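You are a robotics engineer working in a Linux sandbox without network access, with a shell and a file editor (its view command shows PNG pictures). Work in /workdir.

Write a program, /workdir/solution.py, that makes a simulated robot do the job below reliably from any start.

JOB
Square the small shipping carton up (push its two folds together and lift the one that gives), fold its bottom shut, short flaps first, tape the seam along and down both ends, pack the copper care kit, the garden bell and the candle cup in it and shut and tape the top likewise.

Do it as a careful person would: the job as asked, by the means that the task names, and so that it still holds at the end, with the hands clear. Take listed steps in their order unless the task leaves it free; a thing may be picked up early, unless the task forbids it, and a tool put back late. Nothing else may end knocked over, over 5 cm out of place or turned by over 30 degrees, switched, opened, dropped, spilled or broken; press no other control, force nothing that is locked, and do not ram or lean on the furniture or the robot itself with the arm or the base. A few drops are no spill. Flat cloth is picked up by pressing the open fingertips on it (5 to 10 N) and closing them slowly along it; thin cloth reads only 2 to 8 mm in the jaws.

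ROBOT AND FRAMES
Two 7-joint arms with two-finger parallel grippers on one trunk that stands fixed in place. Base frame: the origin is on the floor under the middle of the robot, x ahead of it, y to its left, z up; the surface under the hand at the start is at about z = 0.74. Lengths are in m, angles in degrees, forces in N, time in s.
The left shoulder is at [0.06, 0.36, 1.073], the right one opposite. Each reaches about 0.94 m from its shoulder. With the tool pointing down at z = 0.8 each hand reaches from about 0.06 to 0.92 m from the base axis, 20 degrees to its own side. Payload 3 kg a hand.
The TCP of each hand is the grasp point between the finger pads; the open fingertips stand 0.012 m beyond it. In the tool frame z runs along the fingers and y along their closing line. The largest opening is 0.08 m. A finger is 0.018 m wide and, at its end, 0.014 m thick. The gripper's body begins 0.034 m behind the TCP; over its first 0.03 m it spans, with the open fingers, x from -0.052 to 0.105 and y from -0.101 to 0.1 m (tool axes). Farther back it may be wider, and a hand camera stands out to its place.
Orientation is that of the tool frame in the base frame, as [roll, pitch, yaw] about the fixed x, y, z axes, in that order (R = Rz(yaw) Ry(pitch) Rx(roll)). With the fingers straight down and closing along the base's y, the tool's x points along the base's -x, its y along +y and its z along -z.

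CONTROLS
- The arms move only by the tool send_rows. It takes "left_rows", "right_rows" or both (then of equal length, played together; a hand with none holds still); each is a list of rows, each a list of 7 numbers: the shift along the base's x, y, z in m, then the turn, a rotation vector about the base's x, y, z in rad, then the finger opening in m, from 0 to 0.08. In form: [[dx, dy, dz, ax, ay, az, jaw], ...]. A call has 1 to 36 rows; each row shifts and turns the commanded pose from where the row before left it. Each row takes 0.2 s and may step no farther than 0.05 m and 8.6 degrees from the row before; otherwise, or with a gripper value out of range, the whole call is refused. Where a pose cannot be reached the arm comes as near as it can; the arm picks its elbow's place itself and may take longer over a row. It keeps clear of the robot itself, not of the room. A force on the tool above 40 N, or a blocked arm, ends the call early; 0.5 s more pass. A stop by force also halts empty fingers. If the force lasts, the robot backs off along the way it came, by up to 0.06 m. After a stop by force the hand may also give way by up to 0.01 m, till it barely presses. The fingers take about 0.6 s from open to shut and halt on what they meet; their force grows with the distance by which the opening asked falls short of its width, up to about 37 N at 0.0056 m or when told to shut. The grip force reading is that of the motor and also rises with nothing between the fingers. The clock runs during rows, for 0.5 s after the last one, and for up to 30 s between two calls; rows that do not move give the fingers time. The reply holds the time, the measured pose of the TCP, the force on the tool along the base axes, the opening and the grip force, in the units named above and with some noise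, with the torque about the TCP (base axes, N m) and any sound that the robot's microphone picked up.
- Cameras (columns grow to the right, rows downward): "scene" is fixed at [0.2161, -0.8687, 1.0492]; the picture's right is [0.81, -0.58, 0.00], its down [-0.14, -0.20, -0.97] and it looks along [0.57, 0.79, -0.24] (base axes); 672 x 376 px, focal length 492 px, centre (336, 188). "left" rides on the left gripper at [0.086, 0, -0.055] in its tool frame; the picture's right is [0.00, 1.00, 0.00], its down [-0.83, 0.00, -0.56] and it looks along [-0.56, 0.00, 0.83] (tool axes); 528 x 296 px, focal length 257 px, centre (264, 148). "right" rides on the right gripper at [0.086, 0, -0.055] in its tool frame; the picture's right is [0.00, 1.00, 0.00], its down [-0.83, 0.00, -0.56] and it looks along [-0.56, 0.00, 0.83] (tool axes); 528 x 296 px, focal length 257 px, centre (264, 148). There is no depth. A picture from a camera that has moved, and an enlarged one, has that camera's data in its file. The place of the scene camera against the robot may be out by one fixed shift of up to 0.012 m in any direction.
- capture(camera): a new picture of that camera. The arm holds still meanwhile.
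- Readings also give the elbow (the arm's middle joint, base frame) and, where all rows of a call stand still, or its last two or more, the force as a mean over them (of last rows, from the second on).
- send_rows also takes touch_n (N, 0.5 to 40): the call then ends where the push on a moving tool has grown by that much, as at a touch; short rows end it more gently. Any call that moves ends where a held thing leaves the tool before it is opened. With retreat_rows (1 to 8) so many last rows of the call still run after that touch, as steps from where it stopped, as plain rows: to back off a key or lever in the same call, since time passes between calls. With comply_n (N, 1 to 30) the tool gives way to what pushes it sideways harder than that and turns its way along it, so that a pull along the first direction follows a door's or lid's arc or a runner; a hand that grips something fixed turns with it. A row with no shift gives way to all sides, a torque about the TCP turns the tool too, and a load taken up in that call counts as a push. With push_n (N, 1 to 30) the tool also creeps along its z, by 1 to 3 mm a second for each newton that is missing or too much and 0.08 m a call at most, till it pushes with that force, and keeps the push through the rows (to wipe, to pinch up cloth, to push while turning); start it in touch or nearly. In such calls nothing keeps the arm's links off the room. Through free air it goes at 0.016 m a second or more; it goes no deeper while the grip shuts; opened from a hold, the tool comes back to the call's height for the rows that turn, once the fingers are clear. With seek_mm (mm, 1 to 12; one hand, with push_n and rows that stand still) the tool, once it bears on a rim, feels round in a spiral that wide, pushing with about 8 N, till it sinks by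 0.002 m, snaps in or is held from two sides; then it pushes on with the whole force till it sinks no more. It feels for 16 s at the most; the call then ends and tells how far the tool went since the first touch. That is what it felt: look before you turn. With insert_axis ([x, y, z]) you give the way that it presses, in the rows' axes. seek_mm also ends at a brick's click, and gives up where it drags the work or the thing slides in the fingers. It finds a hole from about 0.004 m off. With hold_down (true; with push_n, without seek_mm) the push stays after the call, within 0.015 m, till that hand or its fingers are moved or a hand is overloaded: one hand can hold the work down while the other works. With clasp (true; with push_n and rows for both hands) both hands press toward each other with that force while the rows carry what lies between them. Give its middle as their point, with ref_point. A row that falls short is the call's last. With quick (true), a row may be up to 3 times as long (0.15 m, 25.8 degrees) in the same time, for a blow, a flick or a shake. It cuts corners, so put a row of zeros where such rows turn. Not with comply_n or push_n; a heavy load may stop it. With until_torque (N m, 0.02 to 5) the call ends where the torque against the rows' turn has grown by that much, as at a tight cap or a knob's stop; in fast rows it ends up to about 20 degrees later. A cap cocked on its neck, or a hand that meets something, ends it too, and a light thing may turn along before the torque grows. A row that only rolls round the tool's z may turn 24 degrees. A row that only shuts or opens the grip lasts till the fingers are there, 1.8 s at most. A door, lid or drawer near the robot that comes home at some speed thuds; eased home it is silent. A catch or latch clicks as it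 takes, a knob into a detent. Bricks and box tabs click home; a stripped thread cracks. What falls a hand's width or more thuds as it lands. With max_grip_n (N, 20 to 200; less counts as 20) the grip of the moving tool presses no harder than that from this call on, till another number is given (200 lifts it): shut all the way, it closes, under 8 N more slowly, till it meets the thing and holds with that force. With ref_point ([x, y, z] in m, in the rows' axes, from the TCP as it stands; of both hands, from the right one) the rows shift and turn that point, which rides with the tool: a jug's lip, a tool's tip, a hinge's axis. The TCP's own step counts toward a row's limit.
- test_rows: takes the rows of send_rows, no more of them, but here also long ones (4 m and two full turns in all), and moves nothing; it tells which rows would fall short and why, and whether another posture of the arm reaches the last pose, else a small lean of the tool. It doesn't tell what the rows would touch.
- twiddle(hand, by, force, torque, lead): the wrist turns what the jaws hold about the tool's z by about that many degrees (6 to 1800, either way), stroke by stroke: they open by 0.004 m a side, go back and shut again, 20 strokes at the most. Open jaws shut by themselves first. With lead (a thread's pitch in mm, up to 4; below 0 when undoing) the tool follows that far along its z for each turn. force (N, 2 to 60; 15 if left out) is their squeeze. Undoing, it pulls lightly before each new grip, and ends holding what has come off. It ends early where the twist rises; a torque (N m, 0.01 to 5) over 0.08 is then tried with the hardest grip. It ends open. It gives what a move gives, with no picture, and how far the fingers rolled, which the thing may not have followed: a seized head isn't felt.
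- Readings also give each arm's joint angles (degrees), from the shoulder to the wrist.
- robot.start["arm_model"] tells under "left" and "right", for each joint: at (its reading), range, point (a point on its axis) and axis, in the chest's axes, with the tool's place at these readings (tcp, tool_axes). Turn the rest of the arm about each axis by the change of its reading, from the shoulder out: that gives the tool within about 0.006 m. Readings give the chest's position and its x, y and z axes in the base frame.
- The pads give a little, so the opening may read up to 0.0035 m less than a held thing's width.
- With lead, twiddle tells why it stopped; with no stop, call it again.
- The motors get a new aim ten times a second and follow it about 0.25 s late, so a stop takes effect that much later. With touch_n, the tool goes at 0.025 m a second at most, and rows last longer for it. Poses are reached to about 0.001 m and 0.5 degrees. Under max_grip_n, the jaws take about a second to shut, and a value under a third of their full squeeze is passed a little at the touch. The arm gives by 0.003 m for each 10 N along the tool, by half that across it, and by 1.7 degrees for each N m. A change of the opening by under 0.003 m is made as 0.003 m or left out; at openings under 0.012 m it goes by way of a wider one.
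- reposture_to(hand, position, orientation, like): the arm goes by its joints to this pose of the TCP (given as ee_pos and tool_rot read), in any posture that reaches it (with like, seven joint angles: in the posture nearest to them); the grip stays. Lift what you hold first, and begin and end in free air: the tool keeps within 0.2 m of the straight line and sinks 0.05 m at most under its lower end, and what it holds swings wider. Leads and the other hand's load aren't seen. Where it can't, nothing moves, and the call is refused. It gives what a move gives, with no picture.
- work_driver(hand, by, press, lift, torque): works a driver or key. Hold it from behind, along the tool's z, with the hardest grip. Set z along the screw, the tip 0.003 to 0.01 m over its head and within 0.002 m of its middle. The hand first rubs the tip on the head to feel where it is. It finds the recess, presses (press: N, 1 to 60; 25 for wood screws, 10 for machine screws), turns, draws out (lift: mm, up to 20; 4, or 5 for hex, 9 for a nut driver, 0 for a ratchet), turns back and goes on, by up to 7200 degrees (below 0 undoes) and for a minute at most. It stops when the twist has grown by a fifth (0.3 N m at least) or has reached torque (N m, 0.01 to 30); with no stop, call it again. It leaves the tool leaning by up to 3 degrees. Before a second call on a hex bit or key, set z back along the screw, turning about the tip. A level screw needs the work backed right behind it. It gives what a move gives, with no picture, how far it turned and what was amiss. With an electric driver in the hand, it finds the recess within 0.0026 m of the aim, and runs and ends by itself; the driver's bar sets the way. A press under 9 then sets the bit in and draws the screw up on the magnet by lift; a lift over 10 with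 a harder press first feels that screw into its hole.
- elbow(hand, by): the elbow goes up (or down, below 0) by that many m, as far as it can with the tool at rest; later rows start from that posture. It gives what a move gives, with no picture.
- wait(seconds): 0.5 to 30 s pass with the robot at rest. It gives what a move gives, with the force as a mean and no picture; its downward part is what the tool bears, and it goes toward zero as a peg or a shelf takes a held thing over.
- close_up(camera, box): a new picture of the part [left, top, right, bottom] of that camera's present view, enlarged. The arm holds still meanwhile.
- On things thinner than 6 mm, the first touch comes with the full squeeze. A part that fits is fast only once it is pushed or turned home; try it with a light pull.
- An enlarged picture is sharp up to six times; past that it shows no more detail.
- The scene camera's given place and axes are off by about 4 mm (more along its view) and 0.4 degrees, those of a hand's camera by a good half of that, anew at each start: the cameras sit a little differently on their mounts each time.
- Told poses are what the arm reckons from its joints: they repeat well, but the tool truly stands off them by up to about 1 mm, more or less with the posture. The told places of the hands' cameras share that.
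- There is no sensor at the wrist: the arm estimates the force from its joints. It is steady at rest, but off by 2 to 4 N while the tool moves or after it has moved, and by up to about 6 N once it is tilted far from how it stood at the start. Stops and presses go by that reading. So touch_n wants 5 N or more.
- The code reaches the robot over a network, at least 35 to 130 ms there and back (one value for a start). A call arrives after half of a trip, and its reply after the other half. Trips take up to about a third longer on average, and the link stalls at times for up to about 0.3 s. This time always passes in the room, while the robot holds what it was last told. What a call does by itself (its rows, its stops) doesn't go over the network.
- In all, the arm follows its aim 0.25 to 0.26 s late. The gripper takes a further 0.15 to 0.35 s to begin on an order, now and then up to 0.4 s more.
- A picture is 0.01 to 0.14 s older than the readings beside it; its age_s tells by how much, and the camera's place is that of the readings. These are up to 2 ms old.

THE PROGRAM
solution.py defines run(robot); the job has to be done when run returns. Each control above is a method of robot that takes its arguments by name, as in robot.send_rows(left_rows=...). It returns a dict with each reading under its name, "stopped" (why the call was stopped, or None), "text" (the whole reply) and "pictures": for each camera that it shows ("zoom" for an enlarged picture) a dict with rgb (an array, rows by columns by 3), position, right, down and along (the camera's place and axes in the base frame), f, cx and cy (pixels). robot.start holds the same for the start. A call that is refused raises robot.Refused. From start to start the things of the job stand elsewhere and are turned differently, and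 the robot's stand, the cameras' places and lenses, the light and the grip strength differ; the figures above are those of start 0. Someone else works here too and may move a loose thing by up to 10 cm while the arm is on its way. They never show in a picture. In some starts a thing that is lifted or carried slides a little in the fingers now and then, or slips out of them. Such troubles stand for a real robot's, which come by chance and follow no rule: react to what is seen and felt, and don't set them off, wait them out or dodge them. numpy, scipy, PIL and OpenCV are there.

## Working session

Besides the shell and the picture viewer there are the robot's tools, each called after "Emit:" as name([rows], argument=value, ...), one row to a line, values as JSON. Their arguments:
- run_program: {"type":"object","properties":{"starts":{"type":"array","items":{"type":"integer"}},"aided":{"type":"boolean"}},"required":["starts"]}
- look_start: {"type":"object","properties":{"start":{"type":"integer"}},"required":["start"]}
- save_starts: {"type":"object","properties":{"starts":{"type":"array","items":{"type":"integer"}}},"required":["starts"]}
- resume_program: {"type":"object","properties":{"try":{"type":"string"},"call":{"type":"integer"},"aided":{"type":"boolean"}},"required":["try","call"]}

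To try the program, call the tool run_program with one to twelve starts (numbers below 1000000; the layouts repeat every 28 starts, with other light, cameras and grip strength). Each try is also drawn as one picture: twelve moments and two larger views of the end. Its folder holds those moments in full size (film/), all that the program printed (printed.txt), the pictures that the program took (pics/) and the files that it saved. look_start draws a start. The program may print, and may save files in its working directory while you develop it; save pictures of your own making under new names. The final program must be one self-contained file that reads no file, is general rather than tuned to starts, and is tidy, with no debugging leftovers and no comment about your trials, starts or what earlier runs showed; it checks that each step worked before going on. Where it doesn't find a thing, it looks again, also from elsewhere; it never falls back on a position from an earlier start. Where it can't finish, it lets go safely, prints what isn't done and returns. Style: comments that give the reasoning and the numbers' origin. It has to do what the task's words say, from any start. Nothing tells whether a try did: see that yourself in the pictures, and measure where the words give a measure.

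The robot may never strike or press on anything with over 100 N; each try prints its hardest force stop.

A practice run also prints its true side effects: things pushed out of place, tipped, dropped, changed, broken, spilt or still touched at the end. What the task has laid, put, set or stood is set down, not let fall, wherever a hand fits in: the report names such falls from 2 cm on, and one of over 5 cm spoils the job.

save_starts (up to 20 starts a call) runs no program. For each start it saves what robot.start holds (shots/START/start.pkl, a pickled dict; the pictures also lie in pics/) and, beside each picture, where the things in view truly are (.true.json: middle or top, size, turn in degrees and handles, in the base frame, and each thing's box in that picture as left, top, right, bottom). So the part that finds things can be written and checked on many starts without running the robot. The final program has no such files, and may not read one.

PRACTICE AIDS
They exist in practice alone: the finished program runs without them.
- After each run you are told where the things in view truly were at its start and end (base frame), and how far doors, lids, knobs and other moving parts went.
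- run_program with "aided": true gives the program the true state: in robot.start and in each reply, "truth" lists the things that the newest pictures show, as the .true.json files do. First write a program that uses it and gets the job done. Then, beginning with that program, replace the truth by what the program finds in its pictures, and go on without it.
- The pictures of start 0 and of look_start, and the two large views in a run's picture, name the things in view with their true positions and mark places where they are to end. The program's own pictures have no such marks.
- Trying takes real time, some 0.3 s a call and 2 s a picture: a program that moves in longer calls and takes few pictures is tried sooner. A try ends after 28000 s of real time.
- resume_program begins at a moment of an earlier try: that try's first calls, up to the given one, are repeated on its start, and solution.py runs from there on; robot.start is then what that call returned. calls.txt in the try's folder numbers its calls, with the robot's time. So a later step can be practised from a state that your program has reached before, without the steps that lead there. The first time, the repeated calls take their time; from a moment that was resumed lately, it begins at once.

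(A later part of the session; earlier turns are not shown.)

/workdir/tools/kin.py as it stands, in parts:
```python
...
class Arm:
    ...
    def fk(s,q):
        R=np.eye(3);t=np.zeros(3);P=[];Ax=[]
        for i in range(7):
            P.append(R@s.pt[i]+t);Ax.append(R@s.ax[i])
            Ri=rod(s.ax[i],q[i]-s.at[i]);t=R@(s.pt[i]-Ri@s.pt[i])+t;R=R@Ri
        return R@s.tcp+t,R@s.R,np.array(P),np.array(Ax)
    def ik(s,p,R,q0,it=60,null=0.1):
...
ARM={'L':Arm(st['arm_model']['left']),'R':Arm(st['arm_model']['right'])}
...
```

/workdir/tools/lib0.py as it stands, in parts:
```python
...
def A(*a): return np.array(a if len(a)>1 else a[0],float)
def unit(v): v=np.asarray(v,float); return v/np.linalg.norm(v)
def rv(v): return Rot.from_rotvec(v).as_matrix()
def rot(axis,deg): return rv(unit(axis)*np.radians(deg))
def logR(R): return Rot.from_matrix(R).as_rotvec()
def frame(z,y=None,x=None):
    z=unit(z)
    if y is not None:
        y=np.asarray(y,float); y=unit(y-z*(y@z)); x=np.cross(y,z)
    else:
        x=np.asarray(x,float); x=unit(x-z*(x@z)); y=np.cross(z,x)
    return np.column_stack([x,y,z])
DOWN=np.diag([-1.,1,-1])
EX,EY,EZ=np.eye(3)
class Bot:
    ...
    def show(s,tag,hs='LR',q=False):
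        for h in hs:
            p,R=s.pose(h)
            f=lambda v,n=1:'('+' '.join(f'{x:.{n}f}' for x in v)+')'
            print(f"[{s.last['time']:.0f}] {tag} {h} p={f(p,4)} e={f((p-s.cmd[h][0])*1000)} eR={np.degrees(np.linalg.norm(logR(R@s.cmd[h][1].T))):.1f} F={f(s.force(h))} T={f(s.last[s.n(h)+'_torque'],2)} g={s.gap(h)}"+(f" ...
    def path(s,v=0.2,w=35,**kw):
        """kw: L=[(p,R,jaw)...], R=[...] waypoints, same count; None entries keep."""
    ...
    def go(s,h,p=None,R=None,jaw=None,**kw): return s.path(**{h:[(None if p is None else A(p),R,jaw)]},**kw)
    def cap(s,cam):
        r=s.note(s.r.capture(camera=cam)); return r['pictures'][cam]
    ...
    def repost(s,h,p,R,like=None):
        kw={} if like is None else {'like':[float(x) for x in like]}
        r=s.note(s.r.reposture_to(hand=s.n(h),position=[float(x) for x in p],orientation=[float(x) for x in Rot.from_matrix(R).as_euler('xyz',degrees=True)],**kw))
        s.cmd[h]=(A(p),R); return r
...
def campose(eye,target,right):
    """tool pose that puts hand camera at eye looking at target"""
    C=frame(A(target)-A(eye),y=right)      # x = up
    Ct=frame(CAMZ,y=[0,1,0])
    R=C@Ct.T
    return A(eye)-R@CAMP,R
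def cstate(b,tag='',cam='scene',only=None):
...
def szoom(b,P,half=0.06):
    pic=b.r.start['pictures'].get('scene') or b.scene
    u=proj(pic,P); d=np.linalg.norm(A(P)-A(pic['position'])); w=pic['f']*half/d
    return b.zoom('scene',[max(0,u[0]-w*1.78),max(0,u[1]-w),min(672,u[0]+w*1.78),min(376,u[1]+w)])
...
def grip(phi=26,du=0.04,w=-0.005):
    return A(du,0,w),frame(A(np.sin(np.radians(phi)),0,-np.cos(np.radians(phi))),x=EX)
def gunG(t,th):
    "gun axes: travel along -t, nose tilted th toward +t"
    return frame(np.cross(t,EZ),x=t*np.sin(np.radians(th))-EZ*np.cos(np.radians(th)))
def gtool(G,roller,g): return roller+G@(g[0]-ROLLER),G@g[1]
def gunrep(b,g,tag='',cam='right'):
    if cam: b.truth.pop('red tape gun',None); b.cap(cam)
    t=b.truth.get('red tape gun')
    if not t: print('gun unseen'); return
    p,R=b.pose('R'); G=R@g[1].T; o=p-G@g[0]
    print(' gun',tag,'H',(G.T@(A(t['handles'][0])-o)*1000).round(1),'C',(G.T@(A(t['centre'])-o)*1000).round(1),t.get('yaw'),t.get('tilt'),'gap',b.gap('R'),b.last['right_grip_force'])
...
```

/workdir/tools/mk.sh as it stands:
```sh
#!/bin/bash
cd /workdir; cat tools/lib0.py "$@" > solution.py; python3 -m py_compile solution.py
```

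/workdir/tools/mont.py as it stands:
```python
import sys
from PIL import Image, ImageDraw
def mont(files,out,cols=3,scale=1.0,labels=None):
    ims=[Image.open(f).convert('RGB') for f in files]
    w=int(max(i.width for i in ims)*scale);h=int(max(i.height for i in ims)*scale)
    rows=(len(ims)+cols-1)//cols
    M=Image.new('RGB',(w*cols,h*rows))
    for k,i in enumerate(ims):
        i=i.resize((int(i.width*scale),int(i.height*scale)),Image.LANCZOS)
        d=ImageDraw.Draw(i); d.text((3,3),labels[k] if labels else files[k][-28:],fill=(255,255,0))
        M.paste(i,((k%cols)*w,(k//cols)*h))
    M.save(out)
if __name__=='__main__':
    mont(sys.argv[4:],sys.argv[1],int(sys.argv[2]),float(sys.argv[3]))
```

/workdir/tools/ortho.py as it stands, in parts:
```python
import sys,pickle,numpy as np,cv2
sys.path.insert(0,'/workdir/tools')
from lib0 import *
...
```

View /workdir/v/b.png

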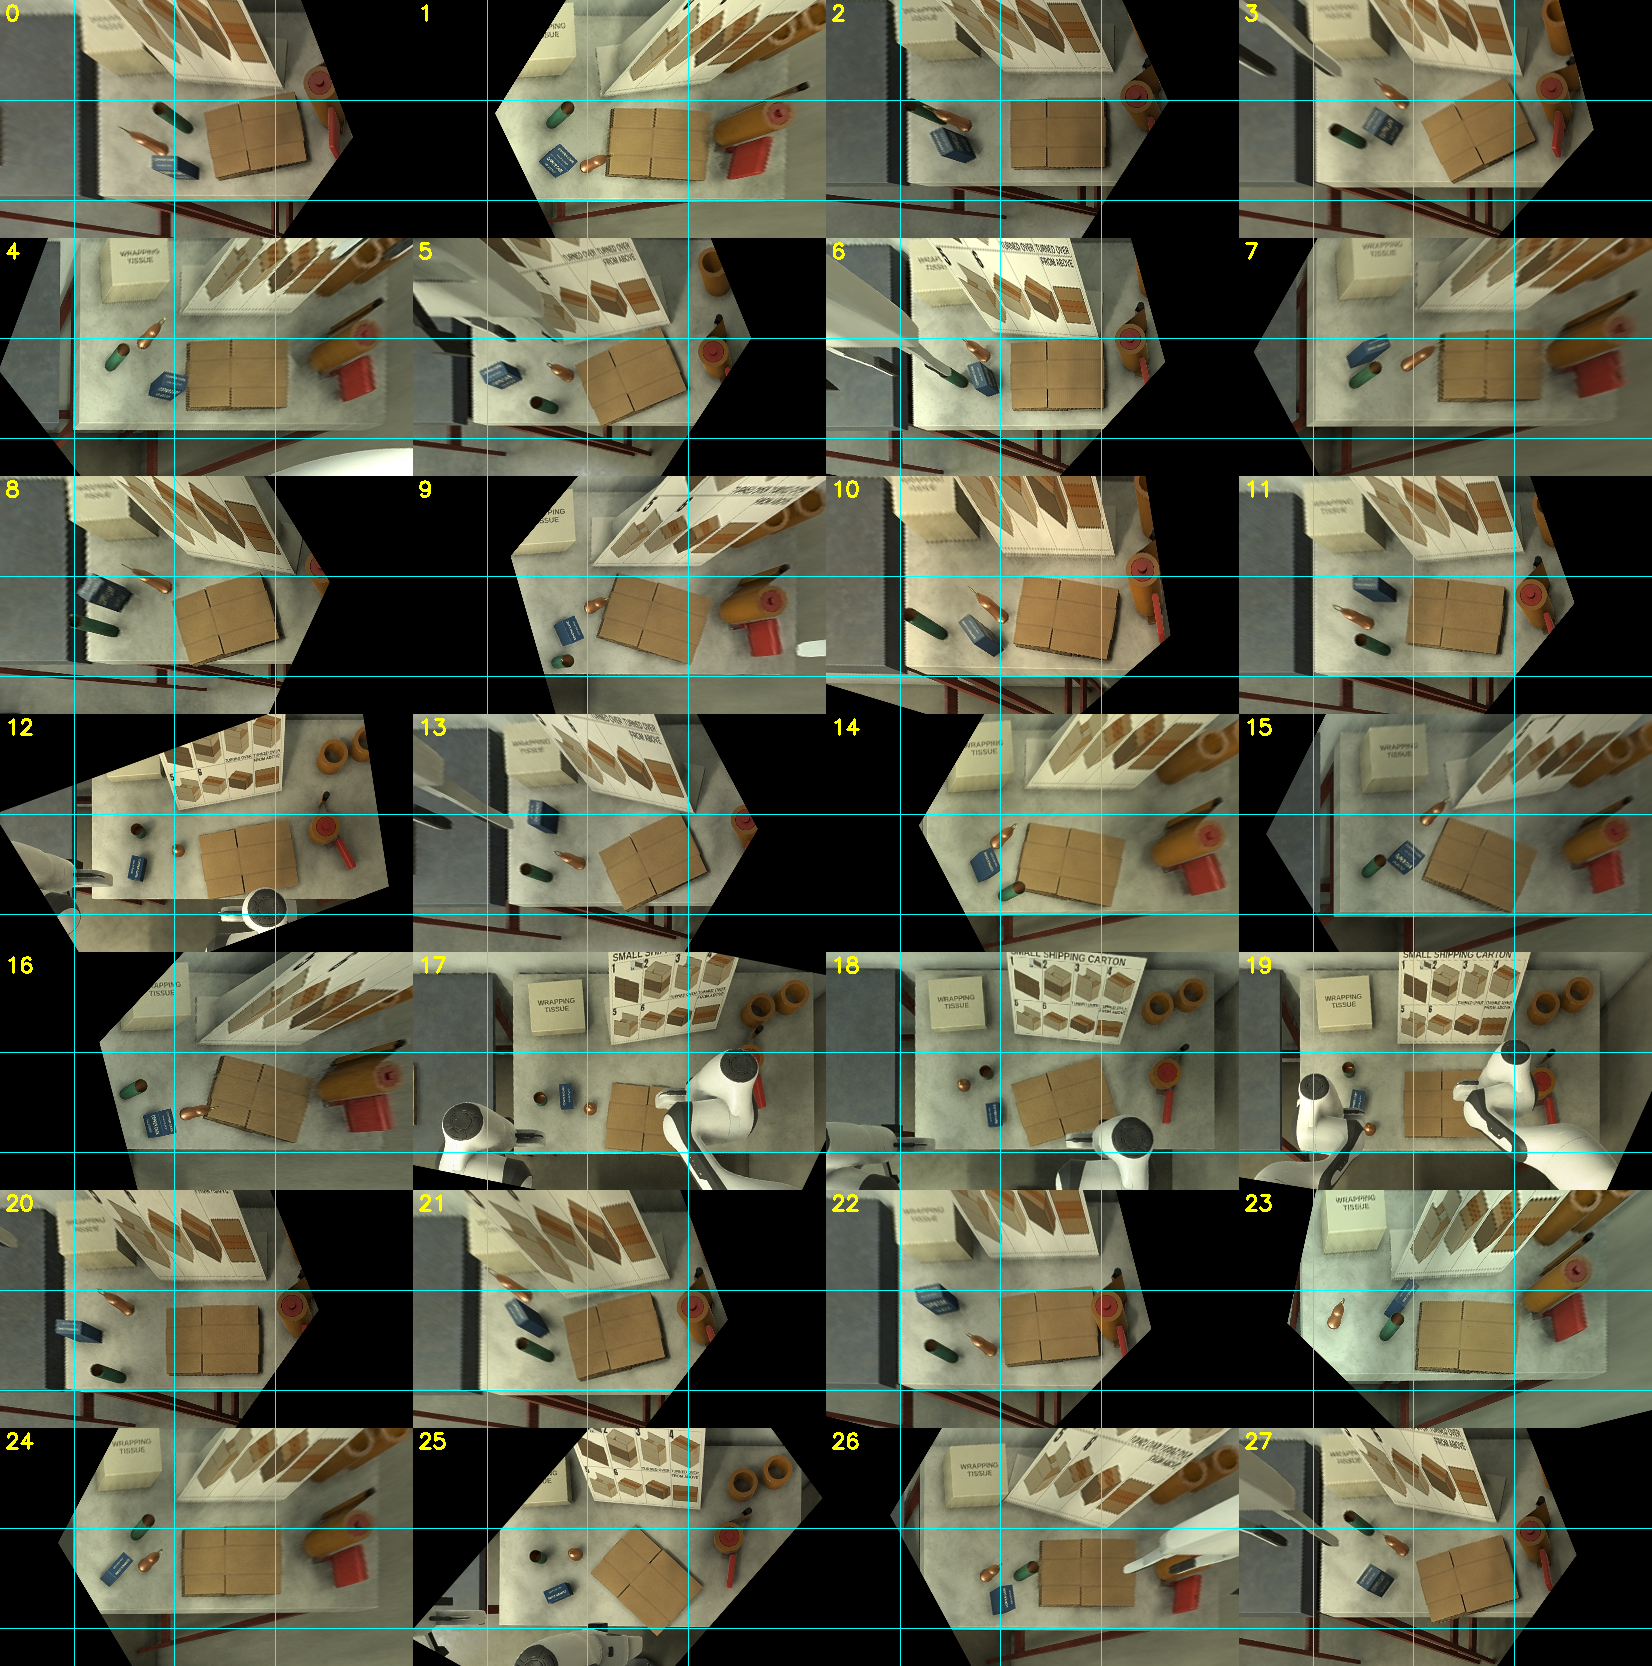

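```bash
cd /workdir; ls runs/026_start20/film | head -20; python3 tools/mont.py v/a.png 2 1.2 $(ls runs/026_start20/film/* | sed -n '2p;4p') shots/19/pics/000_scene.png shots/17/pics/000_scene.png
```

```text
00_0s.png
01_6s.png
02_17s.png
03_32s.png
04_48s.png
05_53s.png
06_63s.png
07_63s.png
08_68s.png
09_73s.png
10_81s.png
11_81s.png
```

View /workdir/v/a.png

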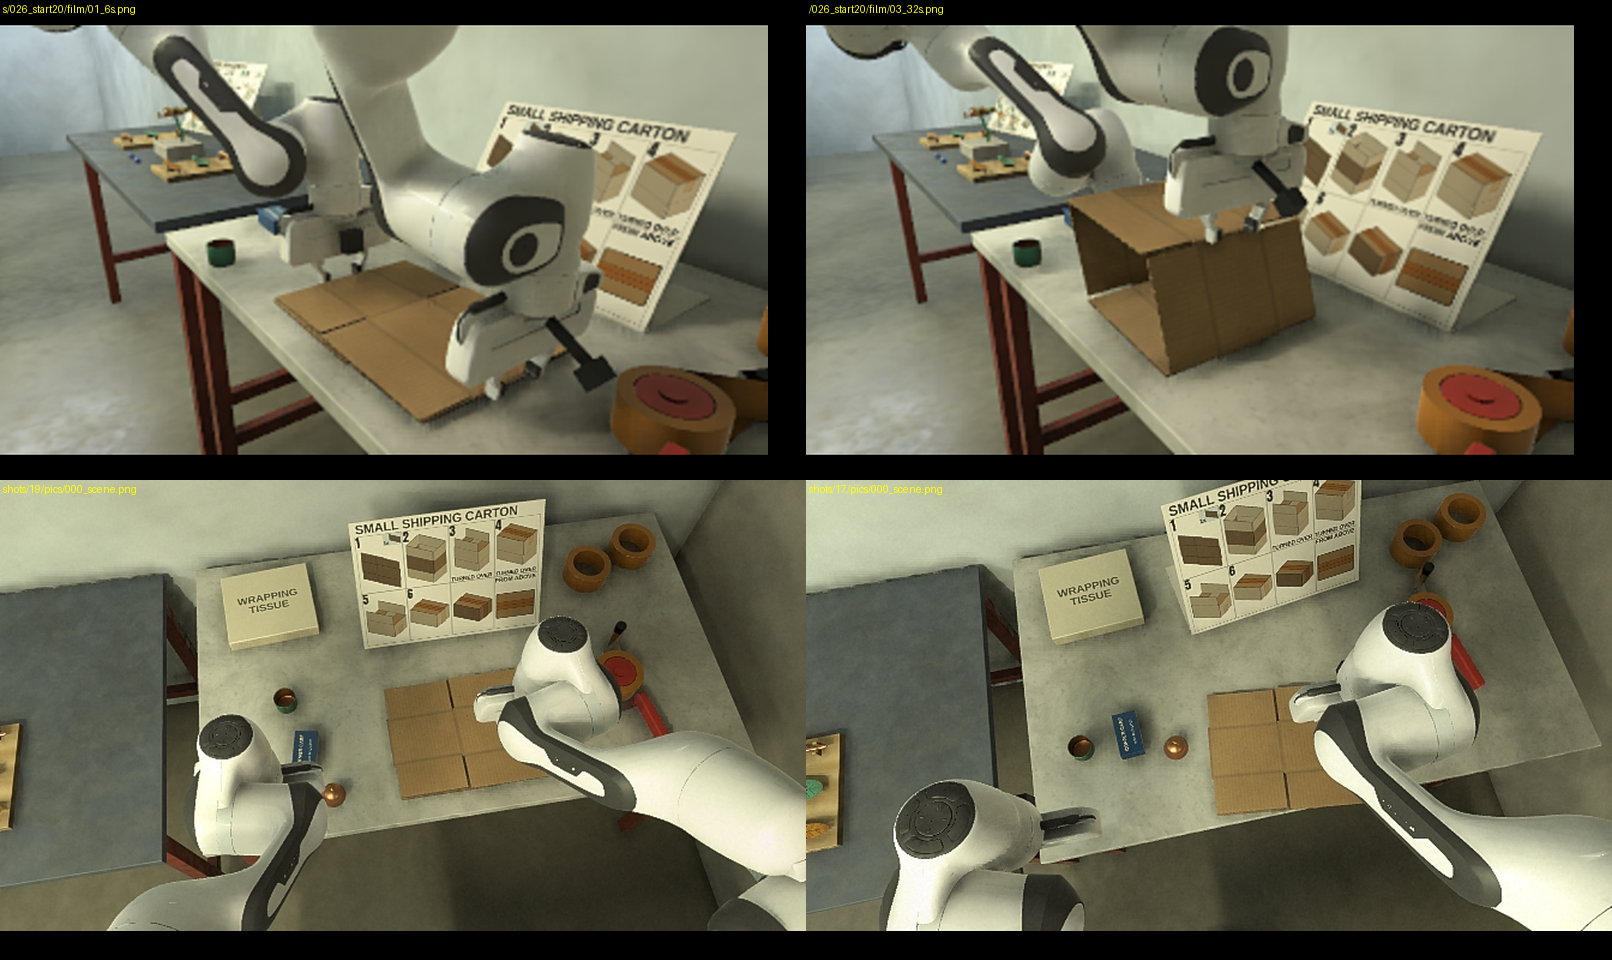

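```bash
cd /workdir; cat > tools/geo.py <<'E'
import sys; sys.path.insert(0,'/workdir/tools')
from kin import *
from lib0 import *
def boxpts(lo,hi,st=0.012):
    g=[np.linspace(a,b,max(2,int((b-a)/st)+2)) for a,b in zip(lo,hi)]
    P=np.stack(np.meshgrid(*g,indexing='ij'),-1).reshape(-1,3)
    m=(np.isclose(P,lo)|np.isclose(P,hi)).any(1); return np.c_[P[m],np.zeros(m.sum())]
def caps(a,b,r,n=8): return np.c_[np.linspace(a,b,n),np.full(n,r)]
def handpts(jaw,fingers=True):
    L=[boxpts((-.022,-.101,-.064),(.022,.101,-.034)),boxpts((-.031,-.101,-.1),(.031,.101,-.064)),boxpts((.075,-.02,-.07),(.105,.02,-.04)),boxpts((-.052,-.02,-.1),(-.03,.02,-.06)),
       caps((.085,0,-.06),(.03,0,-.12),.007),caps((0,0,-.135),(0,0,-.22),.046)]
    if fingers: L+=[boxpts((-.009,jaw/2,-.034),(.009,jaw/2+.014,.012)),boxpts((-.009,-jaw/2-.014,-.034),(.009,-jaw/2,.012))]
    return np.vstack(L)
def tf(S,p,R): return np.c_[S[:,:3]@R.T+p,S[:,3]]
def armpts(h,q):
    p,R,P,Ax=ARM[h].fk(q); b=Ax[5]*(1 if h=='R' else -1); W=P[5]; E=P[3]; f=Ax[4]
    top=p-R[:,2]*0.207
    return np.vstack([caps(W,top,.052),caps(W,W+b*.075,.055),caps(W+b*.085,W-f*.22+b*.03,.04),caps(W-f*.2,E,.06),caps(E,P[0],.065)])
def gunpts():
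    a=np.linspace(0,6.28,24); L=[boxpts((-.06,-.011,-.019),(.075,.011,.019))]
    for w in (-.027,0,.027):
        L+=[np.c_[.132+.053*np.cos(a),.028+.053*np.sin(a),a*0+w,a*0],np.c_[.2368+.012*np.cos(a),-.0324+.012*np.sin(a),a*0+w,a*0],caps((.15,-.03,w),(.2255,-.0074,w),0.001)]
    return np.vstack(L)
from scipy.spatial.distance import cdist
def dist(S,T): return (cdist(S[:,:3],T[:,:3])-S[:,3,None]-T[None,:,3]).min()
def follow(h,poses,q=None):
    arm=ARM[h]; q=(ARM['R'].at if q is None else q).copy(); out=[]; p0,R0=arm.fk(q)[:2]
    for p,R,*_ in poses:
        n=10; dr=logR(R@R0.T)
        for i in range(1,n+1): q,e=arm.ik(p0+(p-p0)*i/n,rv(dr*i/n)@R0,q,it=12,null=0.05)
        p0,R0=p,R; out.append((q.copy(),e))
    return out
def rep(h,name,q,e):
    arm=ARM[h]; m=np.degrees(np.minimum(q-arm.lim[:,0],arm.lim[:,1]-q))
    W=arm.fk(q)[2]; return f"{name:6s}{h} e{e*1000:3.0f} m{m.min():3.0f}(j{m.argmin()+1}) r{np.linalg.norm(W[5]-W[0]):.2f} q{np.degrees(q).round().astype(int).tolist()}"
E
cat > tools/k3.py <<'E'
from geo import *
g=grip()
for cx,cy in ((0.63,-0.11),(0.69,-0.11),(0.63,-0.03)):
  for psi in (-25,-40):
    print('==',cx,cy,psi)
    s=rot(EZ,psi)@EX; l=np.cross(EZ,s)
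    for zt in (0.93,0.855):
        C=A(cx,cy,zt)
        def gp(x,z,th=0): return gtool(gunG(s,th),C+s*x+EZ*z,g)
        N=['over','far','mid','edge','near','off']; ps=[gp(.15,.03,10),gp(.13,-.06,0),gp(0,.01,20),gp(-.12,.01,55),gp(-.125,-.06,55),gp(-.17,-.06,50)]
        o=follow('R',ps,np.radians([-14,68,52,43,17,70,-88]))
        RS=rot(l,-30)@frame(-EZ,y=l); RH=rot(s,-20)@rot(l,-15)@frame(-EZ,x=l)
        pl=[(C-s*.08+EZ*.015,RS),(C+l*.062+s*.02+EZ*.012,RH)]; ol=follow('L',pl)
        for k in range(2): print('   ',rep('L','hold%d'%k,*ol[k]))
        for i,(n,(q,e)) in enumerate(zip(N,o)):
            p,R=ps[i]; G=R@g[1].T; Rt=np.vstack([armpts('R',q),tf(handpts(.022),p,R),tf(gunpts(),p-G@g[0],G)])
            d=[dist(Rt,np.vstack([armpts('L',ol[k][0]),tf(handpts(.06),*pl[k])])) for k in range(2)]
            if n in('over','mid','near','off'): print('   ',rep('R',n,q,e),np.round(d,3),'zmin %.3f'%(Rt[:,2]-Rt[:,3]).min())
E
cd tools; time python3 k3.py
```

```text
== 0.63 -0.11 -25
    hold0 L e  0 m 47(j6) r0.50 q[32, 21, 7, 120, -42, 14, 51]
    hold1 L e  0 m 48(j2) r0.61 q[-11, 51, 54, 92, -32, 38, -65]
    over  R e  0 m 58(j6) r0.57 q[-49, 34, 71, 103, 41, 25, -97] [0.157 0.051] zmin 0.948
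    mid   R e  0 m 25(j6) r0.43 q[-68, 41, 106, 134, 58, -8, -120] [-0.008 -0.027] zmin 0.928
    near  R e251 m  1(j6) r0.24 q[-56, -25, 108, 170, 3, -32, -33] [-0.036  0.035] zmin 0.858
    off   R e207 m  1(j6) r0.24 q[-42, -33, 96, 170, 1, -32, -19] [-0.037  0.06 ] zmin 0.858
    hold0 L e  0 m 37(j6) r0.51 q[45, 30, -8, 118, -44, 4, 58]
    hold1 L e  0 m 39(j2) r0.61 q[-11, 60, 53, 91, -42, 35, -62]
    over  R e  0 m 51(j6) r0.55 q[-47, 42, 70, 107, 40, 18, -105] [0.157 0.051] zmin 0.873
    mid   R e  0 m 12(j6) r0.41 q[-58, 58, 97, 137, 48, -21, -124] [-0.008 -0.026] zmin 0.853
    near  R e361 m  1(j6) r0.22 q[46, 20, 9, 172, 11, -32, -59] [-0.027  0.035] zmin 0.783
    off   R e303 m  1(j6) r0.23 q[105, 26, -43, 171, 13, -32, -33] [-0.03   0.061] zmin 0.783
== 0.63 -0.11 -40
    hold0 L e  0 m 40(j6) r0.48 q[27, 21, 11, 123, -16, 7, 11]
    hold1 L e  0 m 45(j2) r0.64 q[-6, 54, 51, 83, -23, 47, -87]
    over  R e  0 m 42(j6) r0.53 q[-58, 29, 80, 113, 50, 9, -98] [0.157 0.032] zmin 0.948
    mid   R e  0 m  3(j6) r0.43 q[-56, 43, 102, 134, 51, -30, -105] [-0.008 -0.013] zmin 0.928
    near  R e 74 m  1(j6) r0.34 q[130, 58, -76, 151, 11, -32, -3] [-0.053  0.035] zmin 0.858
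    off   R e 37 m  1(j6) r0.34 q[137, 59, -81, 151, 5, -32, 7] [-0.049  0.055] zmin 0.858
    hold0 L e  0 m 31(j6) r0.49 q[35, 30, 3, 122, -17, -2, 13]
    hold1 L e  0 m 36(j2) r0.64 q[-7, 63, 53, 82, -33, 43, -84]
    over  R e  0 m 32(j6) r0.51 q[-55, 43, 80, 116, 48, -1, -106] [0.157 0.043] zmin 0.873
    mid   R e 22 m  1(j6) r0.40 q[-50, 45, 88, 140, 26, -32, -87] [-0.008 -0.015] zmin 0.853
    near  R e 87 m  1(j6) r0.35 q[130, 79, -72, 149, 8, -32, 20] [-0.053  0.035] zmin 0.783
    off   R e 62 m  1(j6) r0.35 q[134, 74, -73, 149, 6, -32, 22] [-0.051  0.062] zmin 0.783
== 0.69 -0.11 -25
    hold0 L e  0 m 48(j6) r0.54 q[31, 27, 6, 110, -32, 15, 39]
    hold1 L e  0 m 42(j2) r0.66 q[-4, 57, 49, 76, -28, 45, -73]
    over  R e  0 m 58(j2) r0.62 q[-36, 41, 60, 88, 32, 30, -91] [0.157 0.038] zmin 0.948
    mid   R e  0 m 32(j6) r0.48 q[-59, 38, 94, 124, 50, -1, -114] [-0.008 -0.027] zmin 0.928
    near  R e246 m  1(j6) r0.28 q[-1, 17, 46, 162, 4, -32, -71] [-0.037  0.035] zmin 0.858
    off   R e217 m  1(j6) r0.27 q[19, 10, 31, 163, 7, -32, -59] [-0.042  0.06 ] zmin 0.858
    hold0 L e  0 m 40(j6) r0.54 q[39, 35, -4, 109, -32, 7, 42]
    hold1 L e  0 m 34(j2) r0.66 q[-4, 65, 50, 75, -35, 41, -71]
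    over  R e  0 m 52(j2) r0.61 q[-36, 47, 61, 92, 33, 24, -98] [0.157 0.048] zmin 0.873
    mid   R e  0 m 21(j6) r0.46 q[-53, 53, 89, 127, 45, -12, -121] [-0.008 -0.027] zmin 0.853
    near  R e328 m  1(j6) r0.27 q[-2, 33, 44, 163, 0, -32, -81] [-0.036  0.035] zmin 0.783
    off   R e308 m  1(j6) r0.26 q[17, 24, 32, 165, 5, -32, -65] [-0.034  0.06 ] zmin 0.783
== 0.69 -0.11 -40
    hold0 L e  0 m 44(j6) r0.53 q[24, 27, 12, 113, -11, 11, 3]
    hold1 L e  0 m 37(j2) r0.69 q[3, 62, 45, 61, -19, 56, -93]
    over  R e  0 m 45(j6) r0.58 q[-42, 34, 65, 100, 40, 12, -90] [0.157 0.026] zmin 0.948
    mid   R e  0 m 11(j6) r0.48 q[-49, 38, 91, 124, 48, -22, -103] [-0.008 -0.01 ] zmin 0.928
    near  R e 95 m  1(j6) r0.38 q[117, 55, -72, 144, 7, -32, -6] [-0.051  0.035] zmin 0.858
    off   R e 62 m  1(j6) r0.38 q[124, 55, -77, 144, 3, -32, 3] [-0.051  0.032] zmin 0.858
    hold0 L e  0 m 36(j6) r0.53 q[28, 36, 8, 112, -12, 3, 5]
    hold1 L e  0 m 29(j2) r0.69 q[2, 70, 48, 61, -27, 52, -92]
    over  R e  0 m 38(j6) r0.57 q[-43, 43, 67, 103, 41, 5, -99] [0.157 0.026] zmin 0.873
    mid   R e  0 m  1(j6) r0.46 q[-44, 54, 86, 127, 37, -32, -106] [-0.008 -0.013] zmin 0.853
    near  R e112 m  1(j6) r0.39 q[118, 77, -71, 142, 6, -32, 16] [-0.054  0.035] zmin 0.783
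    off   R e 90 m  1(j6) r0.39 q[122, 73, -72, 143, 4, -32, 19] [-0.05   0.045] zmin 0.783
== 0.63 -0.03 -25
    hold0 L e  0 m 40(j6) r0.45 q[27, 14, 5, 131, -39, 7, 44]
    hold1 L e  0 m 52(j2) r0.57 q[-24, 47, 58, 102, -31, 36, -71]
    over  R e  0 m 52(j6) r0.58 q[-37, 35, 67, 100, 38, 19, -92] [0.157 0.051] zmin 0.948
    mid   R e  0 m 18(j6) r0.46 q[-50, 40, 98, 129, 49, -15, -109] [-0.008 -0.026] zmin 0.928
    near  R e219 m  1(j6) r0.32 q[81, 17, -18, 156, 20, -32, -56] [-0.035  0.035] zmin 0.858
    off   R e141 m  1(j6) r0.32 q[134, 40, -74, 156, 6, -32, -14] [-0.033  0.06 ] zmin 0.858
    hold0 L e  0 m 29(j6) r0.45 q[47, 25, -17, 129, -41, -4, 50]
    hold1 L e  0 m 40(j2) r0.58 q[-24, 59, 58, 101, -46, 34, -64]
    over  R e  0 m 45(j6) r0.57 q[-36, 44, 68, 103, 38, 12, -100] [0.157 0.051] zmin 0.873
    mid   R e  0 m  7(j6) r0.44 q[-43, 56, 91, 132, 40, -26, -114] [-0.008 -0.026] zmin 0.853
    near  R e236 m  1(j6) r0.32 q[115, 48, -54, 155, 14, -32, -18] [-0.034  0.035] zmin 0.783
    off   R e179 m  1(j6) r0.32 q[134, 70, -72, 155, 3, -32, 16] [-0.033  0.06 ] zmin 0.783
== 0.63 -0.03 -40
    hold0 L e  0 m 36(j6) r0.43 q[19, 14, 15, 134, 3, 3, -11]
    hold1 L e  0 m 54(j2) r0.60 q[-13, 45, 48, 94, -12, 43, -97]
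    over  R e  0 m 35(j6) r0.54 q[-43, 30, 74, 110, 46, 2, -90] [0.157 0.043] zmin 0.948
    mid   R e  0 m  3(j6) r0.46 q[-38, 34, 90, 127, 46, -30, -93] [-0.008 -0.02 ] zmin 0.928
    near  R e  9 m  1(j6) r0.41 q[127, 57, -69, 137, 24, -32, -14] [-0.053  0.035] zmin 0.858
    off   R e  0 m  4(j6) r0.42 q[132, 56, -71, 137, 23, -29, -11] [-0.051  0.049] zmin 0.858
    hold0 L e  0 m 26(j6) r0.44 q[22, 25, 11, 133, 0, -7, -9]
    hold1 L e  0 m 41(j2) r0.60 q[-17, 58, 53, 94, -30, 40, -89]
    over  R e  0 m 25(j6) r0.53 q[-42, 44, 76, 112, 45, -8, -100] [0.157 0.049] zmin 0.873
    mid   R e 27 m  1(j6) r0.44 q[-29, 36, 73, 133, 23, -32, -72] [-0.008 -0.017] zmin 0.853
    near  R e 17 m  1(j6) r0.42 q[127, 74, -67, 136, 19, -32, 5] [-0.053  0.035] zmin 0.783
    off   R e  0 m  1(j6) r0.42 q[130, 69, -67, 135, 20, -32, 5] [-0.052  0.057] zmin 0.783
real	0m2.700s
user	0m2.640s
sys	0m0.172s
```

```bash
cd /workdir; cat > tools/k4.py <<'E'
from geo import *
g=grip()
rng=np.random.default_rng(0)
for cx,cy in ((0.67,-0.11),):
  for psi in (0,-15,-30,-45,-60,-75):
    print('==',cx,cy,psi)
    s=rot(EZ,psi)@EX; l=np.cross(EZ,s)
    for zt in (0.855,):
        C=A(cx,cy,zt)
        def gp(x,z,th=0): return gtool(gunG(s,th),C+s*x+EZ*z,g)
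        N=['far','mid','near']; ps=[gp(.13,-.06,0),gp(0,.01,20),gp(-.13,-.06,53)]
        for n,(p,R) in zip(N,ps):
            arm=ARM['R']; S=[]
            for k in range(60):
                q0=arm.lim[:,0]+rng.random(7)*(arm.lim[:,1]-arm.lim[:,0]); q0[0]=rng.uniform(-1.5,1); q0[1]=rng.uniform(0,1.5)
                q,e=arm.ik(p,R,q0,null=0)
                if e<1e-3 and q[1]>0:
                    P=arm.fk(q)[2]; ax=unit(P[5]-P[0]); up=unit(EZ-ax*ax[2]); side=np.cross(ax,up); E=P[3]-P[0]
                    S.append((np.degrees(np.arctan2(E@side,E@up)),np.degrees(q).round().astype(int)))
            S.sort(key=lambda x:x[0]); seen=set(); o=[]
            for sw,q in S:
                key=(int(sw//25),q[5]>0,q[4]>0)
                if key not in seen and -30<sw<130: seen.add(key); o.append(f"sw{sw:.0f}:[{q[3]},{q[4]},{q[5]},{q[6]}]")
            print('  ',n,' '.join(o))
E
cd tools; time python3 k4.py
```

```text
== 0.67 -0.11 0
   far sw-25:[56,91,85,-110] sw3:[57,65,73,-108] sw26:[59,43,65,-103] sw56:[61,9,58,-91] sw68:[61,-5,58,-85] sw78:[61,-16,59,-81] sw104:[59,-45,65,-71]
   mid sw-23:[120,97,77,-145] sw3:[120,81,57,-145] sw34:[122,54,33,-134] sw54:[126,22,22,-113] sw63:[127,0,20,-98] sw77:[125,-32,24,-76]
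   near sw41:[159,124,28,118] sw76:[148,163,3,49] sw84:[171,-9,-30,-146] sw85:[148,-163,3,2] sw93:[171,16,-31,-169]
== 0.67 -0.11 -15
   far sw-19:[77,92,71,-114] sw20:[79,57,49,-109] sw31:[80,45,44,-104] sw61:[83,3,35,-83] sw69:[82,-11,36,-75] sw82:[81,-29,39,-66]
   mid sw-13:[125,104,54,-144] sw1:[124,97,42,-146] sw34:[103,-123,-29,43] sw43:[127,63,8,-137] sw52:[130,38,1,-119] sw52:[97,-163,-24,77] sw54:[132,21,0,-105] sw81:[125,-77,17,-31]
   near sw-21:[159,163,57,-208]
== 0.67 -0.11 -30
   far sw-27:[93,107,64,-115] sw-12:[92,97,54,-117] sw2:[92,86,45,-117] sw26:[93,64,30,-112] sw69:[98,-23,16,-58] sw76:[96,-39,19,-49]
   mid sw-9:[125,118,34,-148] sw9:[122,115,20,-158] sw31:[131,-43,-23,-26] sw47:[135,11,-20,-83] sw52:[114,-131,-1,49] sw72:[126,61,-31,-144] sw91:[124,-116,28,7]
   near 
== 0.67 -0.11 -45
   far sw-11:[103,109,42,-122] sw4:[102,101,31,-125] sw20:[80,-108,-32,63] sw40:[103,74,6,-123] sw48:[105,60,0,-115] sw48:[71,-163,-24,102] sw54:[111,19,-5,-81] sw56:[109,-37,-4,-33] sw96:[102,-96,25,-3]
   mid sw-16:[121,137,22,-151] sw3:[116,149,12,-177] sw58:[120,-138,21,61] sw80:[124,-135,35,40]
   near sw-12:[131,-141,41,113] sw3:[132,-143,49,102] sw28:[135,-148,62,84] sw68:[138,-163,78,54]
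== 0.67 -0.11 -60
   far sw-4:[110,126,26,-135] sw0:[110,126,23,-138] sw22:[118,-38,-28,-2] sw35:[100,146,1,-186] sw43:[122,0,-24,-49] sw44:[122,1,-24,-51] sw52:[121,18,-25,-71] sw53:[101,-142,2,82] sw96:[112,-127,31,31]
   mid sw-26:[114,158,11,-155] sw-22:[113,163,10,-164] sw12:[116,-149,15,118] sw49:[123,-137,35,77] sw69:[126,-139,47,62] sw85:[127,-143,56,51] sw100:[129,-147,64,41]
   near sw13:[117,-125,60,86] sw46:[121,-142,80,69] sw57:[122,-148,85,63] sw75:[123,-160,92,51]
== 0.67 -0.11 -75
   far sw-8:[116,154,19,-151] sw39:[115,-158,17,118] sw67:[120,-146,30,82] sw97:[124,-145,46,55]
   mid sw-30:[108,-142,2,-208] sw1:[117,-123,21,110] sw26:[121,-125,39,94] sw56:[124,-133,58,78] sw82:[127,-144,74,62] sw101:[129,-154,82,50]
   near sw-13:[97,-93,49,80] sw6:[98,-105,61,78] sw82:[103,-161,102,48]
real	0m9.419s
user	0m9.556s
sys	0m0.048s
```

```bash
cd /workdir; cat > ex/e23.py <<'E'
def run(robot):
    b=Bot(robot); g=grip()
    b.go('L',A(0.5,0.45,1.1),DOWN)
    for cx,cy,psi,zt in ((0.63,-0.11,-45,0.855),(0.69,-0.11,-45,0.93),(0.63,-0.11,-60,0.855),(0.69,-0.03,-60,0.93),(0.66,-0.11,-70,0.855)):
        print('==',cx,cy,psi,zt)
        s=rot(EZ,psi)@EX; l=np.cross(EZ,s); C=A(cx,cy,zt)
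        def gp(x,z,th=0): return gtool(gunG(s,th),C+s*x+EZ*z,g)
        try: r=b.repost('R',*gp(.15,.03,5),like=(-65,65,100,110,-110,25,10))
        except robot.Refused as e: print('refused',e); continue
        print('over',b.q('R'))
        for n,p in (('far',gp(.13,-.06,5)),('edge',gp(.12,.01,5)),('mid',gp(0,.01,15)),('edge',gp(-.12,.01,53)),('near',gp(-.125,-.06,53)),('off',gp(-.17,-.06,45))):
            t=b.last['time']; b.path(R=[p],v=0.1,w=30); print(n,b.q('R'),round(b.last['time']-t,1))
E
tools/mk.sh ex/e23.py
```

```text
(no output)
```

Emit:
run_program(starts=[20])

```text
start 20: the program ran to its end; ended at 73 s after 36 calls; force stops 0; side effects: none; picture: runs/037_start20/film.png
truly, at the start (base frame, m): small shipping carton middle [0.69, -0.075, 0.742], turned -90.0 degrees; copper care kit middle [0.715, 0.345, 0.756], turned 86.0 degrees; small shipping carton inside top [0.64, -0.075, 0.818], turned -90.0 degrees; garden bell middle [0.826, 0.197, 0.765], turned -48.0 degrees; candle cup middle [0.55, 0.226, 0.759], turned -122.0 degrees; small shipping carton back bottom flap middle [0.596, -0.225, 0.751], turned to 0.0 degrees (shut 90.0, open 0.0); small shipping carton right bottom flap middle [0.6, -0.26, 0.744], turned to -0.0 degrees (shut 90.0, open 0.0); small shipping carton front bottom flap middle [0.596, -0.075, 0.742], turned to 0.0 degrees (shut 90.0, open 0.0); small shipping carton back wall middle [0.69, -0.225, 0.751], turned to 178.0 degrees (shut 90.0, open 0.0); small shipping carton left bottom flap middle [0.6, -0.04, 0.748], turned to 0.0 degrees (shut 90.0, open 0.0); small shipping carton right wall middle [0.69, -0.26, 0.744], turned to 2.0 degrees (shut 90.0, open 0.0); small shipping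 carton left wall middle [0.69, -0.04, 0.748], turned to 2.0 degrees (shut 90.0, open 0.0); small shipping carton back top flap middle [0.784, -0.225, 0.751], turned to 0.0 degrees (shut 90.0, open 0.0); small shipping carton right top flap middle [0.78, -0.26, 0.744], turned to -0.0 degrees (shut 90.0, open 0.0); small shipping carton front top flap middle [0.784, -0.075, 0.742], turned to 0.0 degrees (shut 90.0, open 0.0); small shipping carton left top flap middle [0.78, -0.04, 0.748], turned to 0.0 degrees (shut 90.0, open 0.0)
truly, at the end (base frame, m): small shipping carton middle [0.69, -0.075, 0.742], turned -90.0 degrees; copper care kit middle [0.715, 0.345, 0.756], turned 86.0 degrees; small shipping carton inside top [0.64, -0.075, 0.818], turned -90.0 degrees; garden bell middle [0.826, 0.197, 0.765], turned -48.0 degrees; candle cup middle [0.55, 0.226, 0.759], turned -122.0 degrees; small shipping carton left bottom flap middle [0.6, -0.04, 0.748], turned to 0.0 degrees (shut 90.0, open 0.0); small shipping carton left wall middle [0.69, -0.04, 0.748], turned to 2.0 degrees (shut 90.0, open 0.0); small shipping carton front bottom flap middle [0.596, -0.075, 0.742], turned to 0.0 degrees (shut 90.0, open 0.0); small shipping carton left top flap middle [0.78, -0.04, 0.748], turned to 0.0 degrees (shut 90.0, open 0.0); small shipping carton front top flap middle [0.784, -0.075, 0.742], turned to 0.0 degrees (shut 90.0, open 0.0); small shipping carton back bottom flap middle [0.596, -0.225, 0.751], turned to 0.0 degrees (shut 90.0, open 0.0)
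truly, parts that move: small shipping carton back bottom flap turns from 90 (shut) to 0 (open) degrees: 0 at the start, 0 to 0 on the way, 0 at the end; small shipping carton right bottom flap turns from 90 (shut) to 0 (open) degrees: -0 at the start, -0 to -0 on the way, -0 at the end; small shipping carton front bottom flap turns from 90 (shut) to 0 (open) degrees: 0 at the start, 0 to 0 on the way, 0 at the end; small shipping carton back wall turns from 90 (shut) to 0 (open) degrees: 178 at the start, 178 to 178 on the way, 178 at the end; small shipping carton left bottom flap turns from 90 (shut) to 0 (open) degrees: 0 at the start, 0 to 0 on the way, 0 at the end; small shipping carton right wall turns from 90 (shut) to 0 (open) degrees: 2 at the start, 2 to 2 on the way, 2 at the end; small shipping carton left wall turns from 90 (shut) to 0 (open) degrees: 2 at the start, 2 to 2 on the way, 2 at the end; small shipping carton back top flap turns from 90 (shut) to 0 (open) degrees: 0 at the start, 0 to 0 on the way, 0 at the end
== 0.63 -0.11 -45 0.855
over [-64.   77.6  86.  110.8 -89.1  17.9   4.5]
far [ -61.7   81.1   77.2  110.1 -106.8   11.4   16.7] 1.6
edge [-63.8  76.3  83.6 113.4 -98.2  15.5  14.4] 1.4
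mid [ -62.7   75.6   91.   129.  -132.6   31.4   46.4] 2.2
edge [ -33.8   58.8   89.1  144.  -150.6   76.6   57. ] 3.2
near [ -25.3   56.3   77.3  142.6 -156.4   78.3   66. ] 1.4
off [ -26.1   59.1   81.9  142.3 -152.    76.6   67.9] 1.0
== 0.69 -0.11 -45 0.93
over [-55.7  70.3  87.5  97.5 -64.9  21.2 -11.7]
far [-54.3  70.5  77.3 101.8 -73.   10.2  -5.1] 1.7
edge [-56.4  67.   84.2 102.4 -68.6  16.   -5.2] 1.4
mid [ -54.6   43.2   79.7  111.9 -112.6    5.9   51.3] 2.4
edge [ -40.1   29.3   91.6  131.9 -136.8   49.7   67.5] 3.2
near [ -27.9   33.4   78.9  133.4 -144.3   56.4   73. ] 1.4
off [ -30.    34.7   83.5  132.6 -139.7   53.5   75.2] 1.0
== 0.63 -0.11 -60 0.855
over [ -71.7   75.5   89.5  118.6 -118.7   25.6   41.1]
far [ -69.7   83.4   82.9  119.6 -136.    26.3   49.4] 2.3
edge [ -70.7   77.6   89.1  121.3 -125.5   28.4   46.7] 1.4
mid [ -60.8   72.2   94.   132.3 -138.5   48.2   63.1] 2.2
edge [ -16.    54.9   81.3  128.  -139.5   87.2   61.2] 3.2
near [ -10.1   59.3   72.7  126.9 -145.5   89.5   66. ] 1.4
off [ -10.4   61.3   76.6  125.6 -143.1   87.6   69.1] 1.0
== 0.69 -0.03 -60 0.93
over [ -54.    59.2   84.1  101.5 -102.7   20.9   41.8]
far [ -51.4   64.3   78.8  103.3 -123.2   20.    57.8] 2.3
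edge [ -52.7   58.5   83.1  103.6 -109.9   21.3   50.3] 1.4
mid [ -42.8   49.9   86.1  110.3 -121.5   36.6   66.1] 2.2
edge [   0.5   44.3   69.1  104.2 -126.8   72.1   55.5] 3.3
near [   4.9   49.4   63.6  104.5 -132.3   74.2   60.8] 1.4
off [   5.    50.4   66.7  102.5 -129.7   72.5   64.4] 1.0
== 0.66 -0.11 -70 0.855
over [ -72.7   73.2   91.1  120.3 -127.9   33.3   56.3]
far [ -69.6   80.1   83.8  121.4 -144.    35.    64.5] 1.6
edge [ -70.5   74.1   90.1  122.2 -133.    36.2   61.4] 1.4
mid [ -55.4   67.7   92.7  127.6 -137.9   56.5   70.8] 2.2
edge [  -6.    57.    74.   112.1 -136.    89.4   59.3] 3.2
near [  -1.4   61.7   67.3  110.6 -140.6   90.4   64.1] 1.3
off [  -1.8   63.8   71.5  108.8 -139.5   88.8   67.2] 1.0
```

```bash
cd /workdir; head -20 runs/037*/printed.txt
```

```text
== 0.63 -0.11 -45 0.855
over [-64.   77.6  86.  110.8 -89.1  17.9   4.5]
far [ -61.7   81.1   77.2  110.1 -106.8   11.4   16.7] 1.6
edge [-63.8  76.3  83.6 113.4 -98.2  15.5  14.4] 1.4
mid [ -62.7   75.6   91.   129.  -132.6   31.4   46.4] 2.2
edge [ -33.8   58.8   89.1  144.  -150.6   76.6   57. ] 3.2
near [ -25.3   56.3   77.3  142.6 -156.4   78.3   66. ] 1.4
off [ -26.1   59.1   81.9  142.3 -152.    76.6   67.9] 1.0
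== 0.69 -0.11 -45 0.93
over [-55.7  70.3  87.5  97.5 -64.9  21.2 -11.7]
far [-54.3  70.5  77.3 101.8 -73.   10.2  -5.1] 1.7
edge [-56.4  67.   84.2 102.4 -68.6  16.   -5.2] 1.4
mid [ -54.6   43.2   79.7  111.9 -112.6    5.9   51.3] 2.4
edge [ -40.1   29.3   91.6  131.9 -136.8   49.7   67.5] 3.2
near [ -27.9   33.4   78.9  133.4 -144.3   56.4   73. ] 1.4
off [ -30.    34.7   83.5  132.6 -139.7   53.5   75.2] 1.0
== 0.63 -0.11 -60 0.855
over [ -71.7   75.5   89.5  118.6 -118.7   25.6   41.1]
far [ -69.7   83.4   82.9  119.6 -136.    26.3   49.4] 2.3
edge [ -70.7   77.6   89.1  121.3 -125.5   28.4   46.7] 1.4
```

```bash
cd /workdir; cat > ex/e24.py <<'E'
def run(robot):
    b=Bot(robot); b.jaw['R']=0; b.scene=b.cap('scene')
    C=A(0.675,-0.1215,0.871); s=EX; l=EY
    g=grip()
    zt=C[2]+0.0555+0.0036
    def gp(x,z,th=0): return gtool(gunG(s,th),A(C[0],C[1],zt+z)+s*x,g)
    b.path(R=[gp(-0.04,0.007),gp(-0.06,0.007,25),gp(-0.075,0.006,50)],v=0.03,w=20); b.show('tilt','R',True); gunrep(b,g,'tilt')
    for x,z,th in ((-0.10,0.005,52),(-0.112,0.004,52),(-0.119,-0.002,52),(-0.121,-0.01,52),(-0.116,-0.025,52),(-0.111,-0.04,52),(-0.106,-0.06,52)):
        b.path(R=[gp(x,z,th)],v=0.02); b.show((x,z),'R',True); cstate(b,'',cam='left',only='none')
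    gunrep(b,g,'down')
    for x in (-0.12,-0.135,-0.15,-0.18):
        b.path(R=[gp(x,-0.06,40)],v=0.03); b.show(x,'R',True); cstate(b,'',cam='left',only='none')
    szoom(b,A(0.56,-0.12,0.89),0.08)
    b.go('L',*campose(A(0.86,0.02,1.08),A(0.77,-0.12,0.9),-EX)); b.cap('left')
E
tools/mk.sh ex/e24.py
```

```text
(no output)
```

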